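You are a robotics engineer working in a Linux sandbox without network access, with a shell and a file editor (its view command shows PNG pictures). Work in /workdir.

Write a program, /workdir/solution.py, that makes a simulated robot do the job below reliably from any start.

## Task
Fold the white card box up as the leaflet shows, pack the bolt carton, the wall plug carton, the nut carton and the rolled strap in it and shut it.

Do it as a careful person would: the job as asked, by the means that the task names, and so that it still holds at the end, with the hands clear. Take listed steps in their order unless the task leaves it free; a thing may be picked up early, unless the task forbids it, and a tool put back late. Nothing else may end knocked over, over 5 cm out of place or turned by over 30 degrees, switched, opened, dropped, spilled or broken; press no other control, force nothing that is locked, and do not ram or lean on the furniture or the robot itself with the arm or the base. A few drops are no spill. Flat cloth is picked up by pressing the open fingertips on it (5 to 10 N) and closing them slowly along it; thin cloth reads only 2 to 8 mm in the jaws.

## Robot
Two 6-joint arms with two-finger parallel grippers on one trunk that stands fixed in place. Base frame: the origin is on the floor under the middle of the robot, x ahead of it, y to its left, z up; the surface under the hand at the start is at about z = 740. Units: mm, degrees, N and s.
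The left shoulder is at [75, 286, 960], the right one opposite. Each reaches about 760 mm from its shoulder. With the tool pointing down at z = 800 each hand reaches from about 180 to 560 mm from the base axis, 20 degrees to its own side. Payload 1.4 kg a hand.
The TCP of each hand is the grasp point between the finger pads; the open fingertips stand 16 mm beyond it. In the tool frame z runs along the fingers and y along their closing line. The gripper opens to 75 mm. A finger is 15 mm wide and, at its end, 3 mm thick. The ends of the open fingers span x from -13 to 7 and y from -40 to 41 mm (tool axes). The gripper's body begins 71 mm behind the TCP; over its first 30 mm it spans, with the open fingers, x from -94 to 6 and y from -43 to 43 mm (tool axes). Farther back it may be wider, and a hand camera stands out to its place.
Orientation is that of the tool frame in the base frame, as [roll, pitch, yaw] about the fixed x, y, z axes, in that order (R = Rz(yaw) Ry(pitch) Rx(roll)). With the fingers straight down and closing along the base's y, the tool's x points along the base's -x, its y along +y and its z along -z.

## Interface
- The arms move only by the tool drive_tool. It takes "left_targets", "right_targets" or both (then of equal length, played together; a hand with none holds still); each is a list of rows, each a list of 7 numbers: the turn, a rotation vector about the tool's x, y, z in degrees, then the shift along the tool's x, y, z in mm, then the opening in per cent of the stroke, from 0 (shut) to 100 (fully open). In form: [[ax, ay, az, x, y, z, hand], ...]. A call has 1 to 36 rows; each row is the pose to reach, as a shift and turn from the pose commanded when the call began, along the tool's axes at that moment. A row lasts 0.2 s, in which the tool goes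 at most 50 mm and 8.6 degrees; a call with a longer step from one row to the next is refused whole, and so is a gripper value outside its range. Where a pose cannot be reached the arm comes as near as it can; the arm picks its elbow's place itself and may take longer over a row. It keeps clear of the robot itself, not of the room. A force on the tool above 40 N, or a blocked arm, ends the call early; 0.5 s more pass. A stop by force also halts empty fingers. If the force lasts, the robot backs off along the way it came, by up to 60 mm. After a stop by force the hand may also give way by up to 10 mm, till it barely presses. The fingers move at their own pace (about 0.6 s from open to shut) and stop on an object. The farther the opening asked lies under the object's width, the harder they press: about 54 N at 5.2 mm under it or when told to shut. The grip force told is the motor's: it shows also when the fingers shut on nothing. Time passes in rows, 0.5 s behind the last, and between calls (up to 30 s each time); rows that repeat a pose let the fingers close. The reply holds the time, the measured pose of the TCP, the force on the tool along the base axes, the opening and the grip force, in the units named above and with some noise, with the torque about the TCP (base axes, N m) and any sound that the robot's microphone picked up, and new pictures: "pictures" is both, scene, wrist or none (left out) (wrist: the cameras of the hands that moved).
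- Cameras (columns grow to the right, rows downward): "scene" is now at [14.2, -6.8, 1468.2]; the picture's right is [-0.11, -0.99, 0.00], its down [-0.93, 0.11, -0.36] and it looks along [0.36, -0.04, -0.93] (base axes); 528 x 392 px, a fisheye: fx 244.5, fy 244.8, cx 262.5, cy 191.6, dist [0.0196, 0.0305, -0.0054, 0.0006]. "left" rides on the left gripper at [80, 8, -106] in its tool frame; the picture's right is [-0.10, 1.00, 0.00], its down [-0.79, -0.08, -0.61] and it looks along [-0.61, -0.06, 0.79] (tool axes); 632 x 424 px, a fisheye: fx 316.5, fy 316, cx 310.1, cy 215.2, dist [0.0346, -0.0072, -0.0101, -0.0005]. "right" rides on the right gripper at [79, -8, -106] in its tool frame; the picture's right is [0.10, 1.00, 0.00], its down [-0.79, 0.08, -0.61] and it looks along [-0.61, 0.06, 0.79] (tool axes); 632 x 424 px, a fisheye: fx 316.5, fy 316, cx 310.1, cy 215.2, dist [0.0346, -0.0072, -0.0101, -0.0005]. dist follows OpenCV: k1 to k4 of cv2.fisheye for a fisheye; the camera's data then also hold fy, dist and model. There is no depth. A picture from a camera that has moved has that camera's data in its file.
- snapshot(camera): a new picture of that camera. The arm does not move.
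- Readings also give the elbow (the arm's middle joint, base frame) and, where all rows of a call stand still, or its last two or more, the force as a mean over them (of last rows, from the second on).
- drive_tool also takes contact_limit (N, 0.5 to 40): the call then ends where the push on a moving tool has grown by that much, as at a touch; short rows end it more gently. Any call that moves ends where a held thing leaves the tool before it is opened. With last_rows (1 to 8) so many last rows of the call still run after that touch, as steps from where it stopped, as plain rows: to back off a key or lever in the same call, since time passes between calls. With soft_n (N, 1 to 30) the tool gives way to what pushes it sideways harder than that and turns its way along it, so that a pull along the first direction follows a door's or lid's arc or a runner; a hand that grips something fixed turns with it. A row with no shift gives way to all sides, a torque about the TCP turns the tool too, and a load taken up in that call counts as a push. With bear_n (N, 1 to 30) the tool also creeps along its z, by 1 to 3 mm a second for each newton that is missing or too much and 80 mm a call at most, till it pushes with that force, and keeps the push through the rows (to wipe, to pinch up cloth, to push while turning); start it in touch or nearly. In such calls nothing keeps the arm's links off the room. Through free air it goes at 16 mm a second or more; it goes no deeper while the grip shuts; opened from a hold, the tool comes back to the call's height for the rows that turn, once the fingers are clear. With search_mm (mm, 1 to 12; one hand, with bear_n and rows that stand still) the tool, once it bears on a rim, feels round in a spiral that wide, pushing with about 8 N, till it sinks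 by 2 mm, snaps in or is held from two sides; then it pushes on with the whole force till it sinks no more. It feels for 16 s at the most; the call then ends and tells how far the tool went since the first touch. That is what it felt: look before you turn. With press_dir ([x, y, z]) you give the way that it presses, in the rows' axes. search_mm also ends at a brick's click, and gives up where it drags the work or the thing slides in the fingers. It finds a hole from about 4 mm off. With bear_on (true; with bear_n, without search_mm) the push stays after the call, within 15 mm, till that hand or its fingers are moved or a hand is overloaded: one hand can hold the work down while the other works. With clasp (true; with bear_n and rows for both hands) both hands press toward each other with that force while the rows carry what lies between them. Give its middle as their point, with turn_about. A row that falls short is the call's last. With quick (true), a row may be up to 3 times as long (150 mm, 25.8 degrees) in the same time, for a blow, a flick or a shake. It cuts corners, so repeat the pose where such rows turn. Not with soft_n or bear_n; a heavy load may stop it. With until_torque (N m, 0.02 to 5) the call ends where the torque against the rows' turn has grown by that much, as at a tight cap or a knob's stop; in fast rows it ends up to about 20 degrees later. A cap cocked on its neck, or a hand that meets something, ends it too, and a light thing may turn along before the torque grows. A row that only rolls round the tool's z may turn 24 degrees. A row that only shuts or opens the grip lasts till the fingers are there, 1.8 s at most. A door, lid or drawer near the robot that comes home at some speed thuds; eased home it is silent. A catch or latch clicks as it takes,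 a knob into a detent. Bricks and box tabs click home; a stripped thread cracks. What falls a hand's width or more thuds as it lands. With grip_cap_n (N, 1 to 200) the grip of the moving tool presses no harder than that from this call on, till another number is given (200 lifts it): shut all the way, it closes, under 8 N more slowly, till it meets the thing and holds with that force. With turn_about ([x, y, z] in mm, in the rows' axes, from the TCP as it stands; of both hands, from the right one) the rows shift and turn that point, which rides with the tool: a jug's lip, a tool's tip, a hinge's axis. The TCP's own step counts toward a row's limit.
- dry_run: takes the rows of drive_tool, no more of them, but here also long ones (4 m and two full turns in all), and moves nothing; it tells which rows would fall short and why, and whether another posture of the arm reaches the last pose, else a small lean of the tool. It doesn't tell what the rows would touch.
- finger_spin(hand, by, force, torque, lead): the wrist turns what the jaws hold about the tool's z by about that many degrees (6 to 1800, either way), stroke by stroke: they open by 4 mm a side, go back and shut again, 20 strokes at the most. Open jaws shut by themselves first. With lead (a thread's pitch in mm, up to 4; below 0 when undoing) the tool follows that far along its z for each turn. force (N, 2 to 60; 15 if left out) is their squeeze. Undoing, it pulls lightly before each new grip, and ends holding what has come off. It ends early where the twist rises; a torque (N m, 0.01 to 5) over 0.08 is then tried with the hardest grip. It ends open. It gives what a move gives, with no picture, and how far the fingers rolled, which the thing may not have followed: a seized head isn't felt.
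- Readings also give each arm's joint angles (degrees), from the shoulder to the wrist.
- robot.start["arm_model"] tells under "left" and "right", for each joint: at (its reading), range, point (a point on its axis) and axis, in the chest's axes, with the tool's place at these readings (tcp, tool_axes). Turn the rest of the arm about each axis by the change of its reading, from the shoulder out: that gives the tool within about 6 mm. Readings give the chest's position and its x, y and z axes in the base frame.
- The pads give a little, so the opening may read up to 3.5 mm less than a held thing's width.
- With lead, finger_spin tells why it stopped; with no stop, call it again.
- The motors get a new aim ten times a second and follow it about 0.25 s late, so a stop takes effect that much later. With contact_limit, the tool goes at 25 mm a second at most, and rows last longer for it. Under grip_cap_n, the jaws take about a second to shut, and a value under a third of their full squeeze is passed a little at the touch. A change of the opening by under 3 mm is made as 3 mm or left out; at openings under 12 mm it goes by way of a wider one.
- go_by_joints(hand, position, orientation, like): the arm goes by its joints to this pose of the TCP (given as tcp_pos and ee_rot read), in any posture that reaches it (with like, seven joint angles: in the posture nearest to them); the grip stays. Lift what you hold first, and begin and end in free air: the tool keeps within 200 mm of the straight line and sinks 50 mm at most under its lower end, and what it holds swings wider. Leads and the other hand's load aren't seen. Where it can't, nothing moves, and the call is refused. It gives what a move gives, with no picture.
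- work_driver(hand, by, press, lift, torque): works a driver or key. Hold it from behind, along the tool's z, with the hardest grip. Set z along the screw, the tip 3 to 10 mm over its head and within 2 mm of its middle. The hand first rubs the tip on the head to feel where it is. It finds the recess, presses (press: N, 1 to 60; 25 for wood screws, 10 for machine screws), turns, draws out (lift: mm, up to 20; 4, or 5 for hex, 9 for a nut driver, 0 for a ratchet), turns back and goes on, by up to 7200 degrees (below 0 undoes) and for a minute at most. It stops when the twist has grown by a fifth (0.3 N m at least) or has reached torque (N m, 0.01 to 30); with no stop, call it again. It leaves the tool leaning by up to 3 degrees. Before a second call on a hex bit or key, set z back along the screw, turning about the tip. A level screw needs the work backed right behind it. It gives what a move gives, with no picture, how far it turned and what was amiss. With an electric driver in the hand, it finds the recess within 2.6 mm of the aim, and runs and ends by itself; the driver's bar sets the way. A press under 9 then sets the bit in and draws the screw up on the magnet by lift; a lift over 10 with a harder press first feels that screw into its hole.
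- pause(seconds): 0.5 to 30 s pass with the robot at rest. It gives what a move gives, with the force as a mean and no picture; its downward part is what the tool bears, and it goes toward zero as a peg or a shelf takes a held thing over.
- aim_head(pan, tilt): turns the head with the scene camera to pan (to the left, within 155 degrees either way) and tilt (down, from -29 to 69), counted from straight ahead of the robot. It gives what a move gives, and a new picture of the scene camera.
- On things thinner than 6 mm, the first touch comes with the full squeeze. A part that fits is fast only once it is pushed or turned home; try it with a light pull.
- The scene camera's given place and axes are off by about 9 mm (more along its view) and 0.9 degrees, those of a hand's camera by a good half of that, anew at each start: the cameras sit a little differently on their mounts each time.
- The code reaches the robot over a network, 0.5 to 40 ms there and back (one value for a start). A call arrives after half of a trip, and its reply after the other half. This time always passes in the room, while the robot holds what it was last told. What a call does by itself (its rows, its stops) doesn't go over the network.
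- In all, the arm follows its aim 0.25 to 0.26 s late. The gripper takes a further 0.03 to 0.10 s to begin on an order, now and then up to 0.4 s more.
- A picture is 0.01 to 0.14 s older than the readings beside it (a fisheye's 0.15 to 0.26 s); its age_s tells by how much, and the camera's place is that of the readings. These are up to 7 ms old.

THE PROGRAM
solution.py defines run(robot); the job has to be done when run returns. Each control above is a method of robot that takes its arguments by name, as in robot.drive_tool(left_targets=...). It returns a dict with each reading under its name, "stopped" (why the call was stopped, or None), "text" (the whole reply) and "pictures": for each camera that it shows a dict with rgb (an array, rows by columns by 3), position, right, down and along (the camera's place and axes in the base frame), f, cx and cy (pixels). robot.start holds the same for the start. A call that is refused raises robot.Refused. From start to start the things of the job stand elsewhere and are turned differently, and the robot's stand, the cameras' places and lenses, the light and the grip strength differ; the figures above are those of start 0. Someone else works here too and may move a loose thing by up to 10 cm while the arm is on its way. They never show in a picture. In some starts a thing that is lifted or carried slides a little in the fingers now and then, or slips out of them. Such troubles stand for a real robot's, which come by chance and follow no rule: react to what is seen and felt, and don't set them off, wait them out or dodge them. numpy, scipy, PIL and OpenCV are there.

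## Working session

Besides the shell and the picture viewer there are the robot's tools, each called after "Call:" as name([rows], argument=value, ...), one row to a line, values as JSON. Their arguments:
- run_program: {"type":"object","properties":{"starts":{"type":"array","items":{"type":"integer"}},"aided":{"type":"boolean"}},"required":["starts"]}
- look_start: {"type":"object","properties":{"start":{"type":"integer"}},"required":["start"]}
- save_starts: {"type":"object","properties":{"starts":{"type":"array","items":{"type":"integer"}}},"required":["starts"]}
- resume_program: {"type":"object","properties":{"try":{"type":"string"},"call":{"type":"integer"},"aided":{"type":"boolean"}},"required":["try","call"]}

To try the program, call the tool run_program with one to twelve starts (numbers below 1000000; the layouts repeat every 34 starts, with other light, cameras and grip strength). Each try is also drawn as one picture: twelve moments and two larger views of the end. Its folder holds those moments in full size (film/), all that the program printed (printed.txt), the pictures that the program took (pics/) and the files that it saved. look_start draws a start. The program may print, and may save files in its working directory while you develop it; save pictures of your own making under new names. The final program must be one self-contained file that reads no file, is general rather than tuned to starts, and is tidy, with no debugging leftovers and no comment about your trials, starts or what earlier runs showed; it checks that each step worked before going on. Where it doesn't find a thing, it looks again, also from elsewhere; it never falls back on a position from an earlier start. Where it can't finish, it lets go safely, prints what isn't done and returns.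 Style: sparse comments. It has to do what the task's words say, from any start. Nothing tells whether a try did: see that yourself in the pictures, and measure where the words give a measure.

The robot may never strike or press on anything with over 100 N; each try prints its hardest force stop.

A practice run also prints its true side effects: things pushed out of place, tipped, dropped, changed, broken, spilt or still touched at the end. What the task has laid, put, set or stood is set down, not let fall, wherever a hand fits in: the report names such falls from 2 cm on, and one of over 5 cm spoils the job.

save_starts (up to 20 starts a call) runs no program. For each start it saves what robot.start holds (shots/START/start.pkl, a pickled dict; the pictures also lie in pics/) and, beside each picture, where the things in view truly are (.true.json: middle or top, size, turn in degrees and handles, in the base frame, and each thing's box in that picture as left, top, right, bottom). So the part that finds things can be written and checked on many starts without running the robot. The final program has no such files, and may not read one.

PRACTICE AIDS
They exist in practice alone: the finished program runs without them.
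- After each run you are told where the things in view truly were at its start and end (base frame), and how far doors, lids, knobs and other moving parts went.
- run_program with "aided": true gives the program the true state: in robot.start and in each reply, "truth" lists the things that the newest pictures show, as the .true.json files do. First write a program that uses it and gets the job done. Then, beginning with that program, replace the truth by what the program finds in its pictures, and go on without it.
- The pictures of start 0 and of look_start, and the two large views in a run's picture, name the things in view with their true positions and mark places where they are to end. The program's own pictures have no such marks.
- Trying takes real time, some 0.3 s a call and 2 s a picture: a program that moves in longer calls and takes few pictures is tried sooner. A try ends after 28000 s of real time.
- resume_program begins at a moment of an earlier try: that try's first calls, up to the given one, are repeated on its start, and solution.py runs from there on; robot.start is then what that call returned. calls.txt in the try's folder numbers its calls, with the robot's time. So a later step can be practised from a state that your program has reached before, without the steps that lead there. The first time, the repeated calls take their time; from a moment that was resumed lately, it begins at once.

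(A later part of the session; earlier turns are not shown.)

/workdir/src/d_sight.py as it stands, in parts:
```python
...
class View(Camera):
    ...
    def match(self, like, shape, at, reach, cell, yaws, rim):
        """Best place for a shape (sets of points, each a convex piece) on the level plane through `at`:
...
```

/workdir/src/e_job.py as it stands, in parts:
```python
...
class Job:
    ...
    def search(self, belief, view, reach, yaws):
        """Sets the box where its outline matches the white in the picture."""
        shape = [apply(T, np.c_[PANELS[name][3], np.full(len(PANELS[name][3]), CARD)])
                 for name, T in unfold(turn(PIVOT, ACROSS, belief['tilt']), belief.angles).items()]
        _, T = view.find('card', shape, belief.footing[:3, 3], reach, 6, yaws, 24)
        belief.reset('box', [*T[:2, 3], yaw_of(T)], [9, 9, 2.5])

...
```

Call:
run_program(starts=[1,8,27,10], aided=true)

```text
start 1: the program ran to its end; ended at 870 s after 397 calls; force stops 0; side effects: none; picture: runs/077_start1/film.png
truly, at the start (base frame, mm): white card box middle [439.0, 238.0, 741.0], turned 1.0 degrees; bolt carton middle [625.0, -117.0, 763.0], turned -106.0 degrees; white card box inside top [439.0, 240.0, 743.0], turned 1.0 degrees; wall plug carton middle [550.0, -117.0, 763.0], turned -106.0 degrees; nut carton middle [494.0, -49.0, 763.0], turned -106.0 degrees; rolled strap middle [415.0, -104.0, 763.0], turned -106.0 degrees; white card box left side middle [311.0, 236.0, 741.0], turned to -0.0 degrees (shut 90.0, open 0.0); white card box left front ear middle [313.0, 133.0, 741.0], turned to -0.0 degrees (shut 90.0, open 0.0); white card box front wall middle [441.0, 135.0, 741.0], turned to -0.0 degrees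 (shut 90.0, open 0.0); white card box left back ear middle [309.0, 338.0, 741.0], turned to 0.0 degrees (shut 90.0, open 0.0); white card box back wall middle [437.0, 341.0, 741.0], turned to -0.0 degrees (shut 90.0, open 0.0); white card box wall top middle [442.0, 105.0, 741.0], turned to -0.0 degrees (shut 90.0, open 0.0); white card box inner wall middle [442.0, 76.0, 741.0], turned to -0.0 degrees (shut 90.0, open 0.0); wax tin middle [420.0, -265.0, 761.0], turned -90.0 degrees; white card box right side middle [567.0, 240.0, 741.0], turned to 0.0 degrees (shut 90.0, open 0.0); fittings board middle [524.0, -89.0, 746.0], turned -106.0 degrees
truly, at the end (base frame, mm): white card box middle [420.0, 159.0, 741.0], turned 4.0 degrees; bolt carton middle [396.0, 126.0, 754.0], turned -177.0 degrees; white card box inside top [420.0, 161.0, 743.0], turned 4.0 degrees; wax tin lid middle [420.0, -410.0, 746.0], turned -90.0 degrees; wax pad middle [380.0, -338.0, 750.0], turned -90.0 degrees; white card box left back ear middle [343.0, 227.0, 768.0], turned to 90.9 degrees (shut 90.0, open 0.0); white card box back wall middle [415.0, 236.0, 768.0], turned to 88.8 degrees (shut 90.0, open 0.0); wax tin middle [420.0, -265.0, 761.0], turned -90.0 degrees; white card box right back ear middle [487.0, 236.0, 768.0], turned to 90.9 degrees (shut 90.0, open 0.0); white card box left lid wing middle [322.0, 156.0, 772.0], turned to 88.0 degrees (shut 90.0, open 0.0); white card box lid middle [420.0, 165.0, 792.0], turned to 93.3 degrees (shut 90.0, open 0.0); white card box left side middle [318.0, 152.0, 768.0], turned to 89.6 degrees (shut 90.0, open 0.0); duster middle [620.0, -346.0, 762.0], its own corners [[696.0, -424.0, 741.0], [727.0, -311.0, 743.0], [573.0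, -288.0, 741.0], [549.0, -478.0, 741.0]], 28% lying open; white card box right lid wing middle [517.0, 169.0, 772.0], turned to 88.0 degrees (shut 90.0, open 0.0); white card box right side middle [521.0, 166.0, 768.0], turned to 89.6 degrees (shut 90.0, open 0.0)
truly, parts that move: white card box left side turns from 90 (shut) to 0 (open) degrees: -0 at the start, -0 to 141 on the way, 89.6 at the end; white card box left front ear turns from 90 (shut) to 0 (open) degrees: -0 at the start, -13.2 to 151.3 on the way, 89.6 at the end; white card box front wall turns from 90 (shut) to 0 (open) degrees: -0 at the start, -2.9 to 90.4 on the way, 89.5 at the end; white card box left back ear turns from 90 (shut) to 0 (open) degrees: 0 at the start, -13.2 to 151.9 on the way, 90.9 at the end; white card box back wall turns from 90 (shut) to 0 (open) degrees: -0 at the start, -1.5 to 90.5 on the way, 88.8 at the end; white card box wall top turns from 90 (shut) to 0 (open) degrees: -0 at the start, -0.4 to 96.6 on the way, 86.1 at the end; white card box inner wall turns from 90 (shut) to 0 (open) degrees: -0 at the start, -1.6 to 110 on the way, 93.1 at the end; white card box right side turns from 90 (shut) to 0 (open) degrees: 0 at the start, 0 to 140.2 on the way, 89.6 at the end
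all steps done

start 8: the program ran to its end; ended at 878 s after 404 calls; force stops 0; side effects: none; picture: runs/077_start8/film.png
truly, at the start (base frame, mm): white card box middle [430.0, 139.0, 741.0], turned 2.0 degrees; bolt carton middle [522.0, -155.0, 763.0], turned 106.0 degrees; white card box inside top [430.0, 141.0, 743.0], turned 2.0 degrees; wall plug carton middle [586.0, -115.0, 763.0], turned 106.0 degrees; nut carton middle [669.0, -143.0, 763.0], turned 106.0 degrees; rolled strap middle [707.0, -54.0, 763.0], turned 106.0 degrees; wax tin lid middle [420.0, -460.0, 746.0], turned -90.0 degrees; wax pad middle [380.0, -388.0, 750.0], turned -90.0 degrees; white card box left side middle [302.0, 134.0, 741.0], turned to -0.0 degrees (shut 90.0, open 0.0); white card box left back ear middle [298.0, 236.0, 741.0], turned to 0.0 degrees (shut 90.0, open 0.0); white card box left front ear middle [306.0, 31.0, 741.0], turned to -0.0 degrees (shut 90.0, open 0.0); wax tin middle [420.0, -315.0, 761.0], turned -90.0 degrees; white card box back wall middle [426.0, 242.0, 741.0], turned to -0.0 degrees (shut 90.0, open 0.0); white card box front wall middle [434.0, 36.0, 741.0], turned to -0.0 degrees (shut 90.0, open 0.0); white card box wall top middle [436.0, 6.0, 741.0], turned to -0.0 degrees (shut 90.0, open 0.0); white card box left lid wing middle [305.0, 339.0, 741.0], turned to 0.0 degrees (shut 90.0, open 0.0)
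truly, at the end (base frame, mm): white card box middle [409.0, 185.0, 741.0], turned 7.0 degrees; white card box inside top [409.0, 187.0, 743.0], turned 7.0 degrees; rolled strap middle [475.0, 167.0, 754.0], turned 84.0 degrees; wax tin lid middle [420.0, -460.0, 746.0], turned -90.0 degrees; wax pad middle [380.0, -388.0, 750.0], turned -90.0 degrees; wax tin middle [420.0, -315.0, 761.0], turned -90.0 degrees; white card box left back ear middle [328.0, 248.0, 768.0], turned to 89.9 degrees (shut 90.0, open 0.0); white card box back wall middle [399.0, 262.0, 768.0], turned to 88.2 degrees (shut 90.0, open 0.0); white card box right back ear middle [471.0, 267.0, 768.0], turned to 89.9 degrees (shut 90.0, open 0.0); duster middle [620.0, -396.0, 762.0], its own corners [[696.0, -474.0, 741.0], [727.0, -362.0, 743.0], [573.0, -338.0, 741.0], [548.0, -529.0, 741.0]], 28% lying open; white card box left lid wing middle [312.0, 176.0, 774.0], turned to 88.0 degrees (shut 90.0, open 0.0); white card box lid middle [408.0, 192.0, 794.0], turned to 92.2 degrees (shut 90.0, open 0.0); white card box left side middle [308.0, 172.0, 768.0], turned to 89.3 degrees (shut 90.0, open 0.0); white card box right lid wing middle [505.0, 201.0, 774.0], turned to 88.0 degrees (shut 90.0, open 0.0); white card box right side middle [510.0, 198.0, 768.0], turned to 89.3 degrees (shut 90.0, open 0.0)
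truly, parts that move: white card box left side turns from 90 (shut) to 0 (open) degrees: -0 at the start, -0 to 141.5 on the way, 89.3 at the end; white card box left back ear turns from 90 (shut) to 0 (open) degrees: 0 at the start, -14.2 to 152.1 on the way, 89.9 at the end; white card box left front ear turns from 90 (shut) to 0 (open) degrees: -0 at the start, -14.2 to 151.6 on the way, 89.6 at the end; white card box back wall turns from 90 (shut) to 0 (open) degrees: -0 at the start, -1.3 to 90.5 on the way, 88.2 at the end; white card box front wall turns from 90 (shut) to 0 (open) degrees: -0 at the start, -3.5 to 90.5 on the way, 89.5 at the end; white card box wall top turns from 90 (shut) to 0 (open) degrees: -0 at the start, -0.1 to 97.2 on the way, 86.4 at the end; white card box left lid wing turns from 90 (shut) to 0 (open) degrees: 0 at the start, 0 to 145.4 on the way, 88 at the end; white card box lid flap turns from 90 (shut) to 0 (open) degrees: 0 at the start, -11 to 109.3 on the way, 87.7 at the end
all steps done

start 27: the program ran to its end; ended at 887 s after 413 calls; force stops 0; side effects: none; picture: runs/077_start27/film.png
truly, at the start (base frame, mm): white card box middle [509.0, 89.0, 741.0], turned 15.0 degrees; bolt carton middle [707.0, -224.0, 763.0], turned -81.0 degrees; white card box inside top [509.0, 90.0, 743.0], turned 15.0 degrees; wall plug carton middle [638.0, -255.0, 763.0], turned -81.0 degrees; nut carton middle [559.0, -216.0, 763.0], turned -81.0 degrees; rolled strap middle [510.0, -300.0, 763.0], turned -81.0 degrees; white card box left side middle [386.0, 55.0, 741.0], turned to 0.0 degrees (shut 90.0, open 0.0); white card box left back ear middle [359.0, 154.0, 741.0], turned to 0.0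 degrees (shut 90.0, open 0.0); white card box left front ear middle [413.0, -44.0, 741.0], turned to -0.0 degrees (shut 90.0, open 0.0); white card box left lid wing middle [343.0, 255.0, 741.0], turned to 0.0 degrees (shut 90.0, open 0.0); wax pad middle [430.0, -488.0, 750.0], turned -90.0 degrees; white card box back wall middle [482.0, 188.0, 741.0], turned to -0.0 degrees (shut 90.0, open 0.0); white card box front wall middle [537.0, -11.0, 741.0], turned to -0.0 degrees (shut 90.0, open 0.0); wax tin lid middle [470.0, -560.0, 746.0], turned -90.0 degrees; wax tin middle [470.0, -415.0, 761.0], turned -90.0 degrees; white card box wall top middle [544.0, -40.0, 741.0], turned to -0.0 degrees (shut 90.0, open 0.0)
truly, at the end (base frame, mm): white card box middle [425.0, 172.0, 741.0], turned 5.0 degrees; white card box inside top [425.0, 173.0, 743.0], turned 5.0 degrees; wax pad middle [430.0, -488.0, 750.0], turned -90.0 degrees; wax tin lid middle [470.0, -560.0, 746.0], turned -90.0 degrees; wax tin middle [470.0, -415.0, 761.0], turned -90.0 degrees; white card box left back ear middle [347.0, 238.0, 768.0], turned to 90.6 degrees (shut 90.0, open 0.0); white card box back wall middle [418.0, 248.0, 768.0], turned to 88.6 degrees (shut 90.0, open 0.0); white card box right back ear middle [491.0, 251.0, 768.0], turned to 90.6 degrees (shut 90.0, open 0.0); white card box left lid wing middle [328.0, 166.0, 772.0], turned to 88.0 degrees (shut 90.0, open 0.0); white card box left side middle [324.0, 162.0, 768.0], turned to 89.5 degrees (shut 90.0, open 0.0); white card box lid middle [425.0, 178.0, 793.0], turned to 92.8 degrees (shut 90.0, open 0.0); duster middle [670.0, -496.0, 762.0], its own corners [[746.0, -574.0, 741.0], [777.0, -462.0, 743.0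], [623.0, -438.0, 741.0], [598.0, -629.0, 741.0]], 28% lying open; white card box right lid wing middle [522.0, 184.0, 772.0], turned to 88.0 degrees (shut 90.0, open 0.0); white card box right side middle [527.0, 181.0, 768.0], turned to 89.5 degrees (shut 90.0, open 0.0)
truly, parts that move: white card box left side turns from 90 (shut) to 0 (open) degrees: 0 at the start, 0 to 139.5 on the way, 89.5 at the end; white card box left back ear turns from 90 (shut) to 0 (open) degrees: 0 at the start, -10.1 to 152 on the way, 90.6 at the end; white card box left front ear turns from 90 (shut) to 0 (open) degrees: -0 at the start, -10.1 to 151.5 on the way, 89.6 at the end; white card box left lid wing turns from 90 (shut) to 0 (open) degrees: 0 at the start, 0 to 146.1 on the way, 88 at the end; white card box back wall turns from 90 (shut) to 0 (open) degrees: -0 at the start, -1.3 to 90.5 on the way, 88.6 at the end; white card box front wall turns from 90 (shut) to 0 (open) degrees: -0 at the start, -5.6 to 90.7 on the way, 89.5 at the end; white card box wall top turns from 90 (shut) to 0 (open) degrees: -0 at the start, -0.2 to 94.3 on the way, 85.8 at the end; white card box lid flap turns from 90 (shut) to 0 (open) degrees: 0 at the start, -12.8 to 109.3 on the way, 87.1 at the end
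all steps done

start 10: the program ran to its end; ended at 897 s after 415 calls; force stops 0; side effects: none; picture: runs/077_start10/film.png
truly, at the start (base frame, mm): white card box middle [343.0, 126.0, 741.0], turned 8.0 degrees; bolt carton middle [501.0, -151.0, 763.0], turned -82.0 degrees; white card box inside top [342.0, 127.0, 743.0], turned 8.0 degrees; wall plug carton middle [431.0, -182.0, 763.0], turned -82.0 degrees; nut carton middle [353.0, -143.0, 763.0], turned -82.0 degrees; rolled strap middle [303.0, -226.0, 763.0], turned -82.0 degrees; fittings board middle [397.0, -167.0, 746.0], turned -82.0 degrees; white card box left front ear middle [231.0, 6.0, 741.0], turned to -0.0 degrees (shut 90.0, open 0.0); white card box left side middle [216.0, 107.0, 741.0], turned to -0.0 degrees (shut 90.0, open 0.0); white card box front wall middle [357.0, 24.0, 741.0], turned to -0.0 degrees (shut 90.0, open 0.0); white card box wall top middle [362.0, -6.0, 741.0], turned to -0.0 degrees (shut 90.0, open 0.0); white card box inner wall middle [366.0, -35.0, 741.0], turned to -0.0 degrees (shut 90.0, open 0.0); wax tin middle [320.0, -365.0, 761.0], turned -90.0 degrees; white card box left back ear middle [201.0, 209.0, 741.0], turned to 0.0 degrees (shut 90.0, open 0.0); white card box back wall middle [328.0, 228.0, 741.0], turned to -0.0 degrees (shut 90.0, open 0.0); white card box right front ear middle [484.0, 43.0, 741.0], turned to -0.0 degrees (shut 90.0, open 0.0)
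truly, at the end (base frame, mm): white card box middle [411.0, 164.0, 741.0], turned 6.0 degrees; white card box inside top [411.0, 165.0, 743.0], turned 6.0 degrees; wax tin lid middle [320.0, -510.0, 746.0], turned -90.0 degrees; wax pad middle [280.0, -438.0, 750.0], turned -90.0 degrees; wax tin middle [320.0, -365.0, 761.0], turned -90.0 degrees; duster middle [520.0, -446.0, 762.0], its own corners [[596.0, -524.0, 741.0], [627.0, -412.0, 743.0], [473.0, -388.0, 741.0], [448.0, -579.0, 741.0]], 28% lying open; white card box left back ear middle [332.0, 229.0, 768.0], turned to 89.9 degrees (shut 90.0, open 0.0); white card box back wall middle [403.0, 241.0, 768.0], turned to 87.9 degrees (shut 90.0, open 0.0); white card box right back ear middle [476.0, 244.0, 768.0], turned to 89.8 degrees (shut 90.0, open 0.0); white card box left lid wing middle [313.0, 158.0, 772.0], turned to 88.0 degrees (shut 90.0, open 0.0); white card box lid middle [410.0, 171.0, 793.0], turned to 93.5 degrees (shut 90.0, open 0.0); white card box left side middle [310.0, 153.0, 768.0], turned to 89.5 degrees (shut 90.0, open 0.0); fittings board middle [397.0, -167.0, 746.0], turned -82.0 degrees; white card box right lid wing middle [508.0, 178.0, 772.0], turned to 88.0 degrees (shut 90.0, open 0.0); white card box right side middle [512.0, 174.0, 768.0], turned to 89.5 degrees (shut 90.0, open 0.0)
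truly, parts that move: white card box left front ear turns from 90 (shut) to 0 (open) degrees: -0 at the start, -7.6 to 151.7 on the way, 89.6 at the end; white card box left side turns from 90 (shut) to 0 (open) degrees: -0 at the start, -0 to 138.4 on the way, 89.5 at the end; white card box front wall turns from 90 (shut) to 0 (open) degrees: -0 at the start, -4.2 to 90.5 on the way, 89.5 at the end; white card box wall top turns from 90 (shut) to 0 (open) degrees: -0 at the start, -0.1 to 97.2 on the way, 85.6 at the end; white card box inner wall turns from 90 (shut) to 0 (open) degrees: -0 at the start, -0 to 111.4 on the way, 93.6 at the end; white card box left back ear turns from 90 (shut) to 0 (open) degrees: 0 at the start, -7.6 to 152.2 on the way, 89.9 at the end; white card box back wall turns from 90 (shut) to 0 (open) degrees: -0 at the start, -1.3 to 90.5 on the way, 87.9 at the end; white card box right front ear turns from 90 (shut) to 0 (open) degrees: -0 at the start, -15.7 to 151.6 on the way, 89.6 at the end
all steps done
```

```bash
cd /workdir; cat > dev/sm.py <<'EOF'
"""sm.py RUN : per start, the number of acts of each kind and odd notes."""
import sys,glob,pickle,collections,re,os
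for d in sorted(glob.glob(f'/workdir/runs/{sys.argv[1]}_start*')):
    if not os.path.exists(d+'/notes.txt'): print(d,'no notes'); continue
    N=open(d+'/notes.txt').read().splitlines()
    c=collections.OrderedDict()
    for l in N:
        m=re.search(r'look (\S+)',l)
        if m:
            w=m[1].split('<')
            k='<'.join(w[:3]) if w[0]=='approach' else '<'.join(w[:1]+w[-1:])
            c[k]=c.get(k,0)+1
    print(os.path.basename(d),' '.join(f'{k}:{v}' for k,v in c.items()))
    for l in N:
        if 'FAILED' in l or '*' in l or 'stop' in l or 'thud' in l: print('   ',l[:int(sys.argv[2]) if len(sys.argv)>2 else 170])
EOF
head -30 runs/077_start1/notes.txt | cut -c1-200; python3 dev/sm.py 077
```

```text
[0] == survey clock 0.0
[6] take_stock<survey spot bolt carton scene [ 610. -110.  752.] ('err', array([-14.6,   7.1,   0.5]), 5, 'tilt', 0)
[6] take_stock<survey spot wall plug carton scene [ 538. -112.  752.] ('err', array([-11.7,   5. ,   0.5]), 0, 'tilt', 0)
[6] take_stock<survey spot nut carton scene [484. -46. 752.] ('err', array([-9.6,  3.5,  0.5]), -2, 'tilt', 0)
[6] take_stock<survey spot rolled strap scene False False
[6] == prepare clock 9.6
[9] calibrate<prepare l q 53 0.88 [428 239   1   0] err [-11.1   1.1   0.5  -0. ]
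[12] calibrate<prepare l q 42 0.92 [428 241   1   0] err [-10.5   2.8   0.4  -0. ]
[15] calibrate<prepare l q 50 0.88 [428 240   2   0] err [-11.    1.6   0.5  -0. ]
[18] calibrate<prepare l q 35 0.88 [428 240   1   0] err [-11.3   2.2   0.4  -0. ]
[21] approach<hold<drag l q 26 0.87 [428 240   2   0] err [-10.9   1.9   0.6  -0. ]
[27] check<drag_blank<prepare ls q 58 0.88 [398 263   1   0] err [-10.1   2.8   0.8  -0. ]
[29] approach<hold<drag l q 27 0.87 [397 263   1   0] err [-10.7   2.5   0.7  -0. ]
[35] check<drag_blank<prepare ls q 58 0.87 [392 267   1   0] err [-11.4   2.8   0.6  -0. ]
[38] calibrate<prepare l q 40 0.84 [392 267   1   0] err [-10.7   2.5   0.7  -0. ]
[41] calibrate<prepare l q 34 0.98 [392 267   1   0] err [-11.    2.8   0.7  -0. ]
[44] calibrate<prepare l q 36 0.89 [392 268   1   0] err [-10.8   3.7   0.5  -0. ]
[47] calibrate<prepare l q 31 1.00 [392 267   1   0] err [-10.7   3.3   0.6  -0. ]
[51] calibrate<prepare r q 50 0.96 [393 271   1   0] err [-10.    6.9   1.2  -0. ]
[54] calibrate<prepare r q 51 0.89 [393 271   1   0] err [-10.    6.9   1.2  -0. ]
[57] calibrate<prepare r q 42 0.88 [393 271   1   0] err [-10.1   7.4   1.4   0. ]
[60] calibrate<prepare r q 63 0.91 [393 272   1   0] err [-10.    7.8   1.4   0. ]
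[62] prepare s q 25 0.82 [393 272   1   0] err [-10.    7.8   1.4   0. ]
[63] take_stock<prepare spot bolt carton scene [618. -99. 755.] ('err', array([-7.4, 18.1,  2.8]), 7, 'tilt', 0)
[63] take_stock<prepare spot wall plug carton scene [ 548. -102.  755.] ('err', array([-2.4, 14.6,  2.8]), 0, 'tilt', 0)
[63] take_stock<prepare spot nut carton scene [493. -37. 755.] ('err', array([-1. , 11.7,  2.8]), 2, 'tilt', 0)
[63] take_stock<prepare spot rolled strap scene False False
[63] == fold_sides clock 106.2
[66] approach<hold<fold_sides r q 26 0.97 [393 272   1   0] err [-9.6  7.9  1.3  0. ]
[66]   LOW elbow/gap/limit/plate/block hold<fold_sides right [76.1 75.1 45.9 66.  -3.7] [46.4 72.1 78.5  2.1 68.9 60.7]
077_start1 
    [170] started<fold_front r q 44 0.74 [398 281   1   0] err [-11.1  11.    1.8   0. ] wall=3(0) top=-4(5)*
    [172] approach<catch<lift_front r q 34 0.67 [399 281   1   0] err [-10.4  10.9   1.8   0. ] top=-5(5)*
    [176] started<fold_front r q 45 0.74 [398 282   1   0] err [-11.   11.5   2.    0. ] wall=18(14) top=7(14)*
    [284] check<fold_flap ls q 75 0.73 [419 213  29   0] err [-8.  12.5  1.6 -0.1] back=29 lid=29(23)* flap=51(58)*
    [290] pack rs q 78 0.75 [386 158  37   0] err [-6.6 10.8  1.2 -0. ] lid=26 flap=51(58)*
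    [389] tucked<close<shut rs q 22 0.49 [415 172   5   0] err [-5.4 13.1  1.4  0. ] back=87(87) lid=77(84)* flap=91(92)
077_start10 
    [229] approach<lock_tabs<roll l q 20 0.62 [369 250   2   0] err [-2.9  5.8 -0.2 -0. ] top=74(69) inner=105(111)*
077_start27 
    [198]   !! roll_front<roll<fold_front stopped in row 7 (right hand): the held thing left the tool; the commanded pose is now the measured one
    [405] tucked<close<shut rs q 28 0.57 [422 173   5   0] err [-2.6  0.7 -0.   0. ] back=89(87) lid=76(83)* flap=84(93)*
077_start8 
    [396] tucked<close<shut rs q 25 0.52 [407 175   5   0] err [ -2.  -11.4  -1.7  -0. ] back=90(87) lid=74(83)* flap=84(93)*
```

View /workdir/runs/077_start27/film.png

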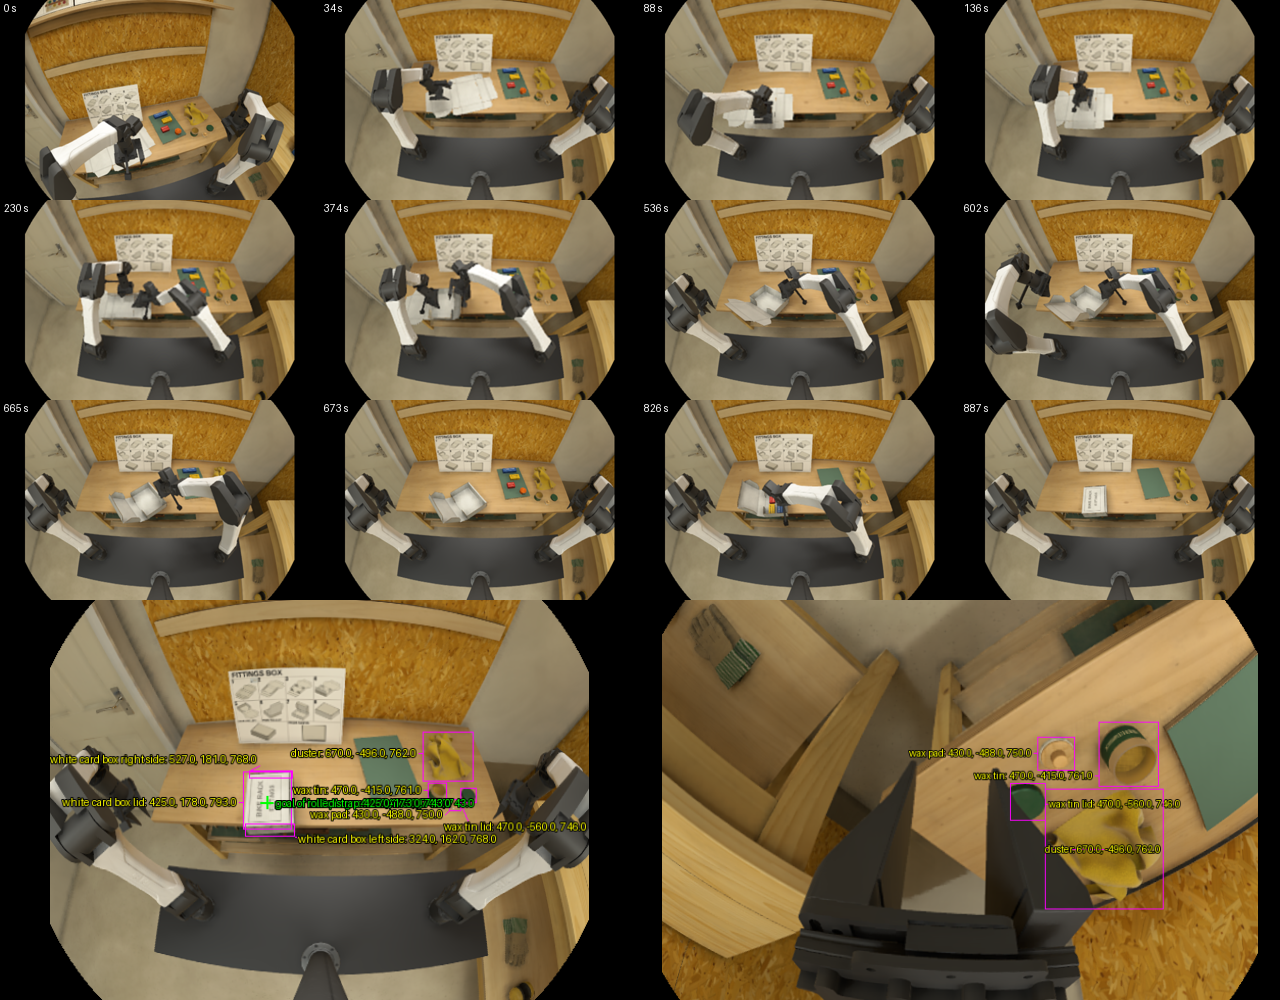

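```bash
cd /workdir; cat > dev/sm.py <<'EOF'
"""sm.py RUN : per start, the number of acts of each kind and odd notes."""
import sys,glob,pickle,collections,re,os
usual={'check<drag_blank<prepare':2,'check<fold_sides':4,'check<fold_ears':4,'started<fold_front':2,'locked<fold_front':1,'check<fold_back':1,'check<fold_wings':2,'check<fold_flap':1,'tucked<close<shut':1,'is_shut<shut':1}
for d in sorted(glob.glob(f'/workdir/runs/{sys.argv[1]}_start*')):
    if not os.path.exists(d+'/notes.txt'): print(d,'no notes'); continue
    N=open(d+'/notes.txt').read().splitlines()
    c=collections.OrderedDict()
    for l in N:
        m=re.match(r'\[\d+\] (\S+) (\w+ q |spot)',l)
        if m and not m[1].startswith(('approach','calibrate','take_stock')): c[m[1]]=c.get(m[1],0)+1
    print(os.path.basename(d),' '.join(f'{k}:{v}' for k,v in c.items() if k in usual and v!=usual[k] or 'pack' in k and '<' in k))
    for l in N:
        if 'FAILED' in l or '*' in l and len(sys.argv)>2 or 'stop' in l or 'thud' in l: print('   ',l[:170])
EOF
python3 dev/sm.py 077; grep -h "check<fold_sides\|started<" runs/077_start*/notes.txt | cut -c1-150
```

```text
077_start1 check<fold_sides:5 started<fold_front:3 search_item<pack:7 hover<carry<pack:4 carry<pack:4 check<pack:6 pull<carry<pack:2
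077_start10 check<drag_blank<prepare:3 locked<fold_front:2 search_item<pack:6 hover<carry<pack:5 carry<pack:4 check<pack:4
077_start27 check<drag_blank<prepare:4 search_item<pack:5 hover<carry<pack:4 carry<pack:4 check<pack:7 pull<carry<pack:3
    [198]   !! roll_front<roll<fold_front stopped in row 7 (right hand): the held thing left the tool; the commanded pose is now the measured one
077_start8 check<drag_blank<prepare:3 search_item<pack:5 hover<carry<pack:4 carry<pack:4 check<pack:8 pull<carry<pack:4
[73] check<fold_sides l q 25 0.80 [393 273   1   0] err [-10.5   7.6   1.1   0. ] ns=40(38)
[83] check<fold_sides l q 38 0.78 [393 275   1   0] err [-10.6   8.6   1.    0. ] ns=82(82)
[94] check<fold_sides l q 33 0.78 [396 275   1   0] err [-7.8  8.   0.9  0. ] fs=13(12)
[104] check<fold_sides l q 31 0.73 [397 277   1   0] err [-8.4  8.6  1.   0. ] fs=31(29)
[114] check<fold_sides l q 40 0.65 [396 279   1   0] err [-8.7 10.2  1.1  0. ] fs=82(82)
[170] started<fold_front r q 44 0.74 [398 281   1   0] err [-11.1  11.    1.8   0. ] wall=3(0) top=-4(5)*
[176] started<fold_front r q 45 0.74 [398 282   1   0] err [-11.   11.5   2.    0. ] wall=18(14) top=7(14)*
[187] started<fold_front r q 29 0.61 [398 283   1   0] err [-10.9  12.6   1.8   0. ] wall=7(8) top=48(51) inner=3(1)
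[83] check<fold_sides l q 26 0.81 [383 233   2   0] err [-3.4  4.2 -0.2 -0. ] ns=28(26)
[93] check<fold_sides l q 38 0.79 [383 235   2   0] err [-3.9  4.  -0.4 -0. ] ns=80(80)
[113] check<fold_sides l q 32 0.84 [371 246   1   0] err [-2.8  2.3 -0.2 -0. ] fs=16(16)
[123] check<fold_sides l q 42 0.70 [371 250   1   0] err [-3.3  3.9  0.2 -0. ] fs=82(83)
[179] started<fold_front r q 49 0.78 [369 253   2   0] err [-2.9  5.7  0.7 -0. ] wall=17(17) top=11(8)
[190] started<fold_front r q 32 0.66 [370 253   2   0] err [-2.4  6.  -0.1 -0. ] wall=8(8) top=50(50)
[93] check<fold_sides l q 26 0.79 [398 247   1   0] err [-1.7 -2.8  0.1 -0. ] ns=41(38)
[103] check<fold_sides l q 36 0.71 [399 250   1   0] err [-0.8 -2.5 -0.1 -0. ] ns=81(81)
[114] check<fold_sides l q 31 0.75 [402 250   1   0] err [ 1.4 -3.5 -0.2 -0. ] fs=17(16)
[124] check<fold_sides l q 35 0.56 [402 253   1   0] err [ 1.6 -2.3 -0.8 -0. ] fs=81(81)
[180] started<fold_front r q 45 0.71 [399 254   2   0] err [-0.5 -1.8 -0.  -0. ] wall=19(16) top=7(10)
[191] started<fold_front r q 29 0.57 [399 255   2   0] err [-0.4 -0.5 -0.  -0. ] wall=9(8) top=48(51)
[82] check<fold_sides l q 26 0.81 [387 244  -1   0] err [  3.1 -12.2  -2.5   0. ] ns=42(39)
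[92] check<fold_sides l q 36 0.75 [387 245  -1   0] err [  3.2 -11.7  -2.5   0. ] ns=83(82)
[103] check<fold_sides l q 31 0.79 [389 245  -1   0] err [  5.2 -11.6  -2.5   0. ] fs=16(15)
[113] check<fold_sides l q 33 0.55 [389 246   0   0] err [  4.7 -11.7  -2.4   0. ] fs=81(82)
[169] started<fold_front r q 48 0.76 [387 247   0   0] err [  2.6 -12.2  -2.2  -0. ] wall=23(20) top=-2(4)
[180] started<fold_front r q 30 0.62 [387 247   0   0] err [  3.7 -11.9  -2.4   0. ] wall=9(9) top=50(52)
```

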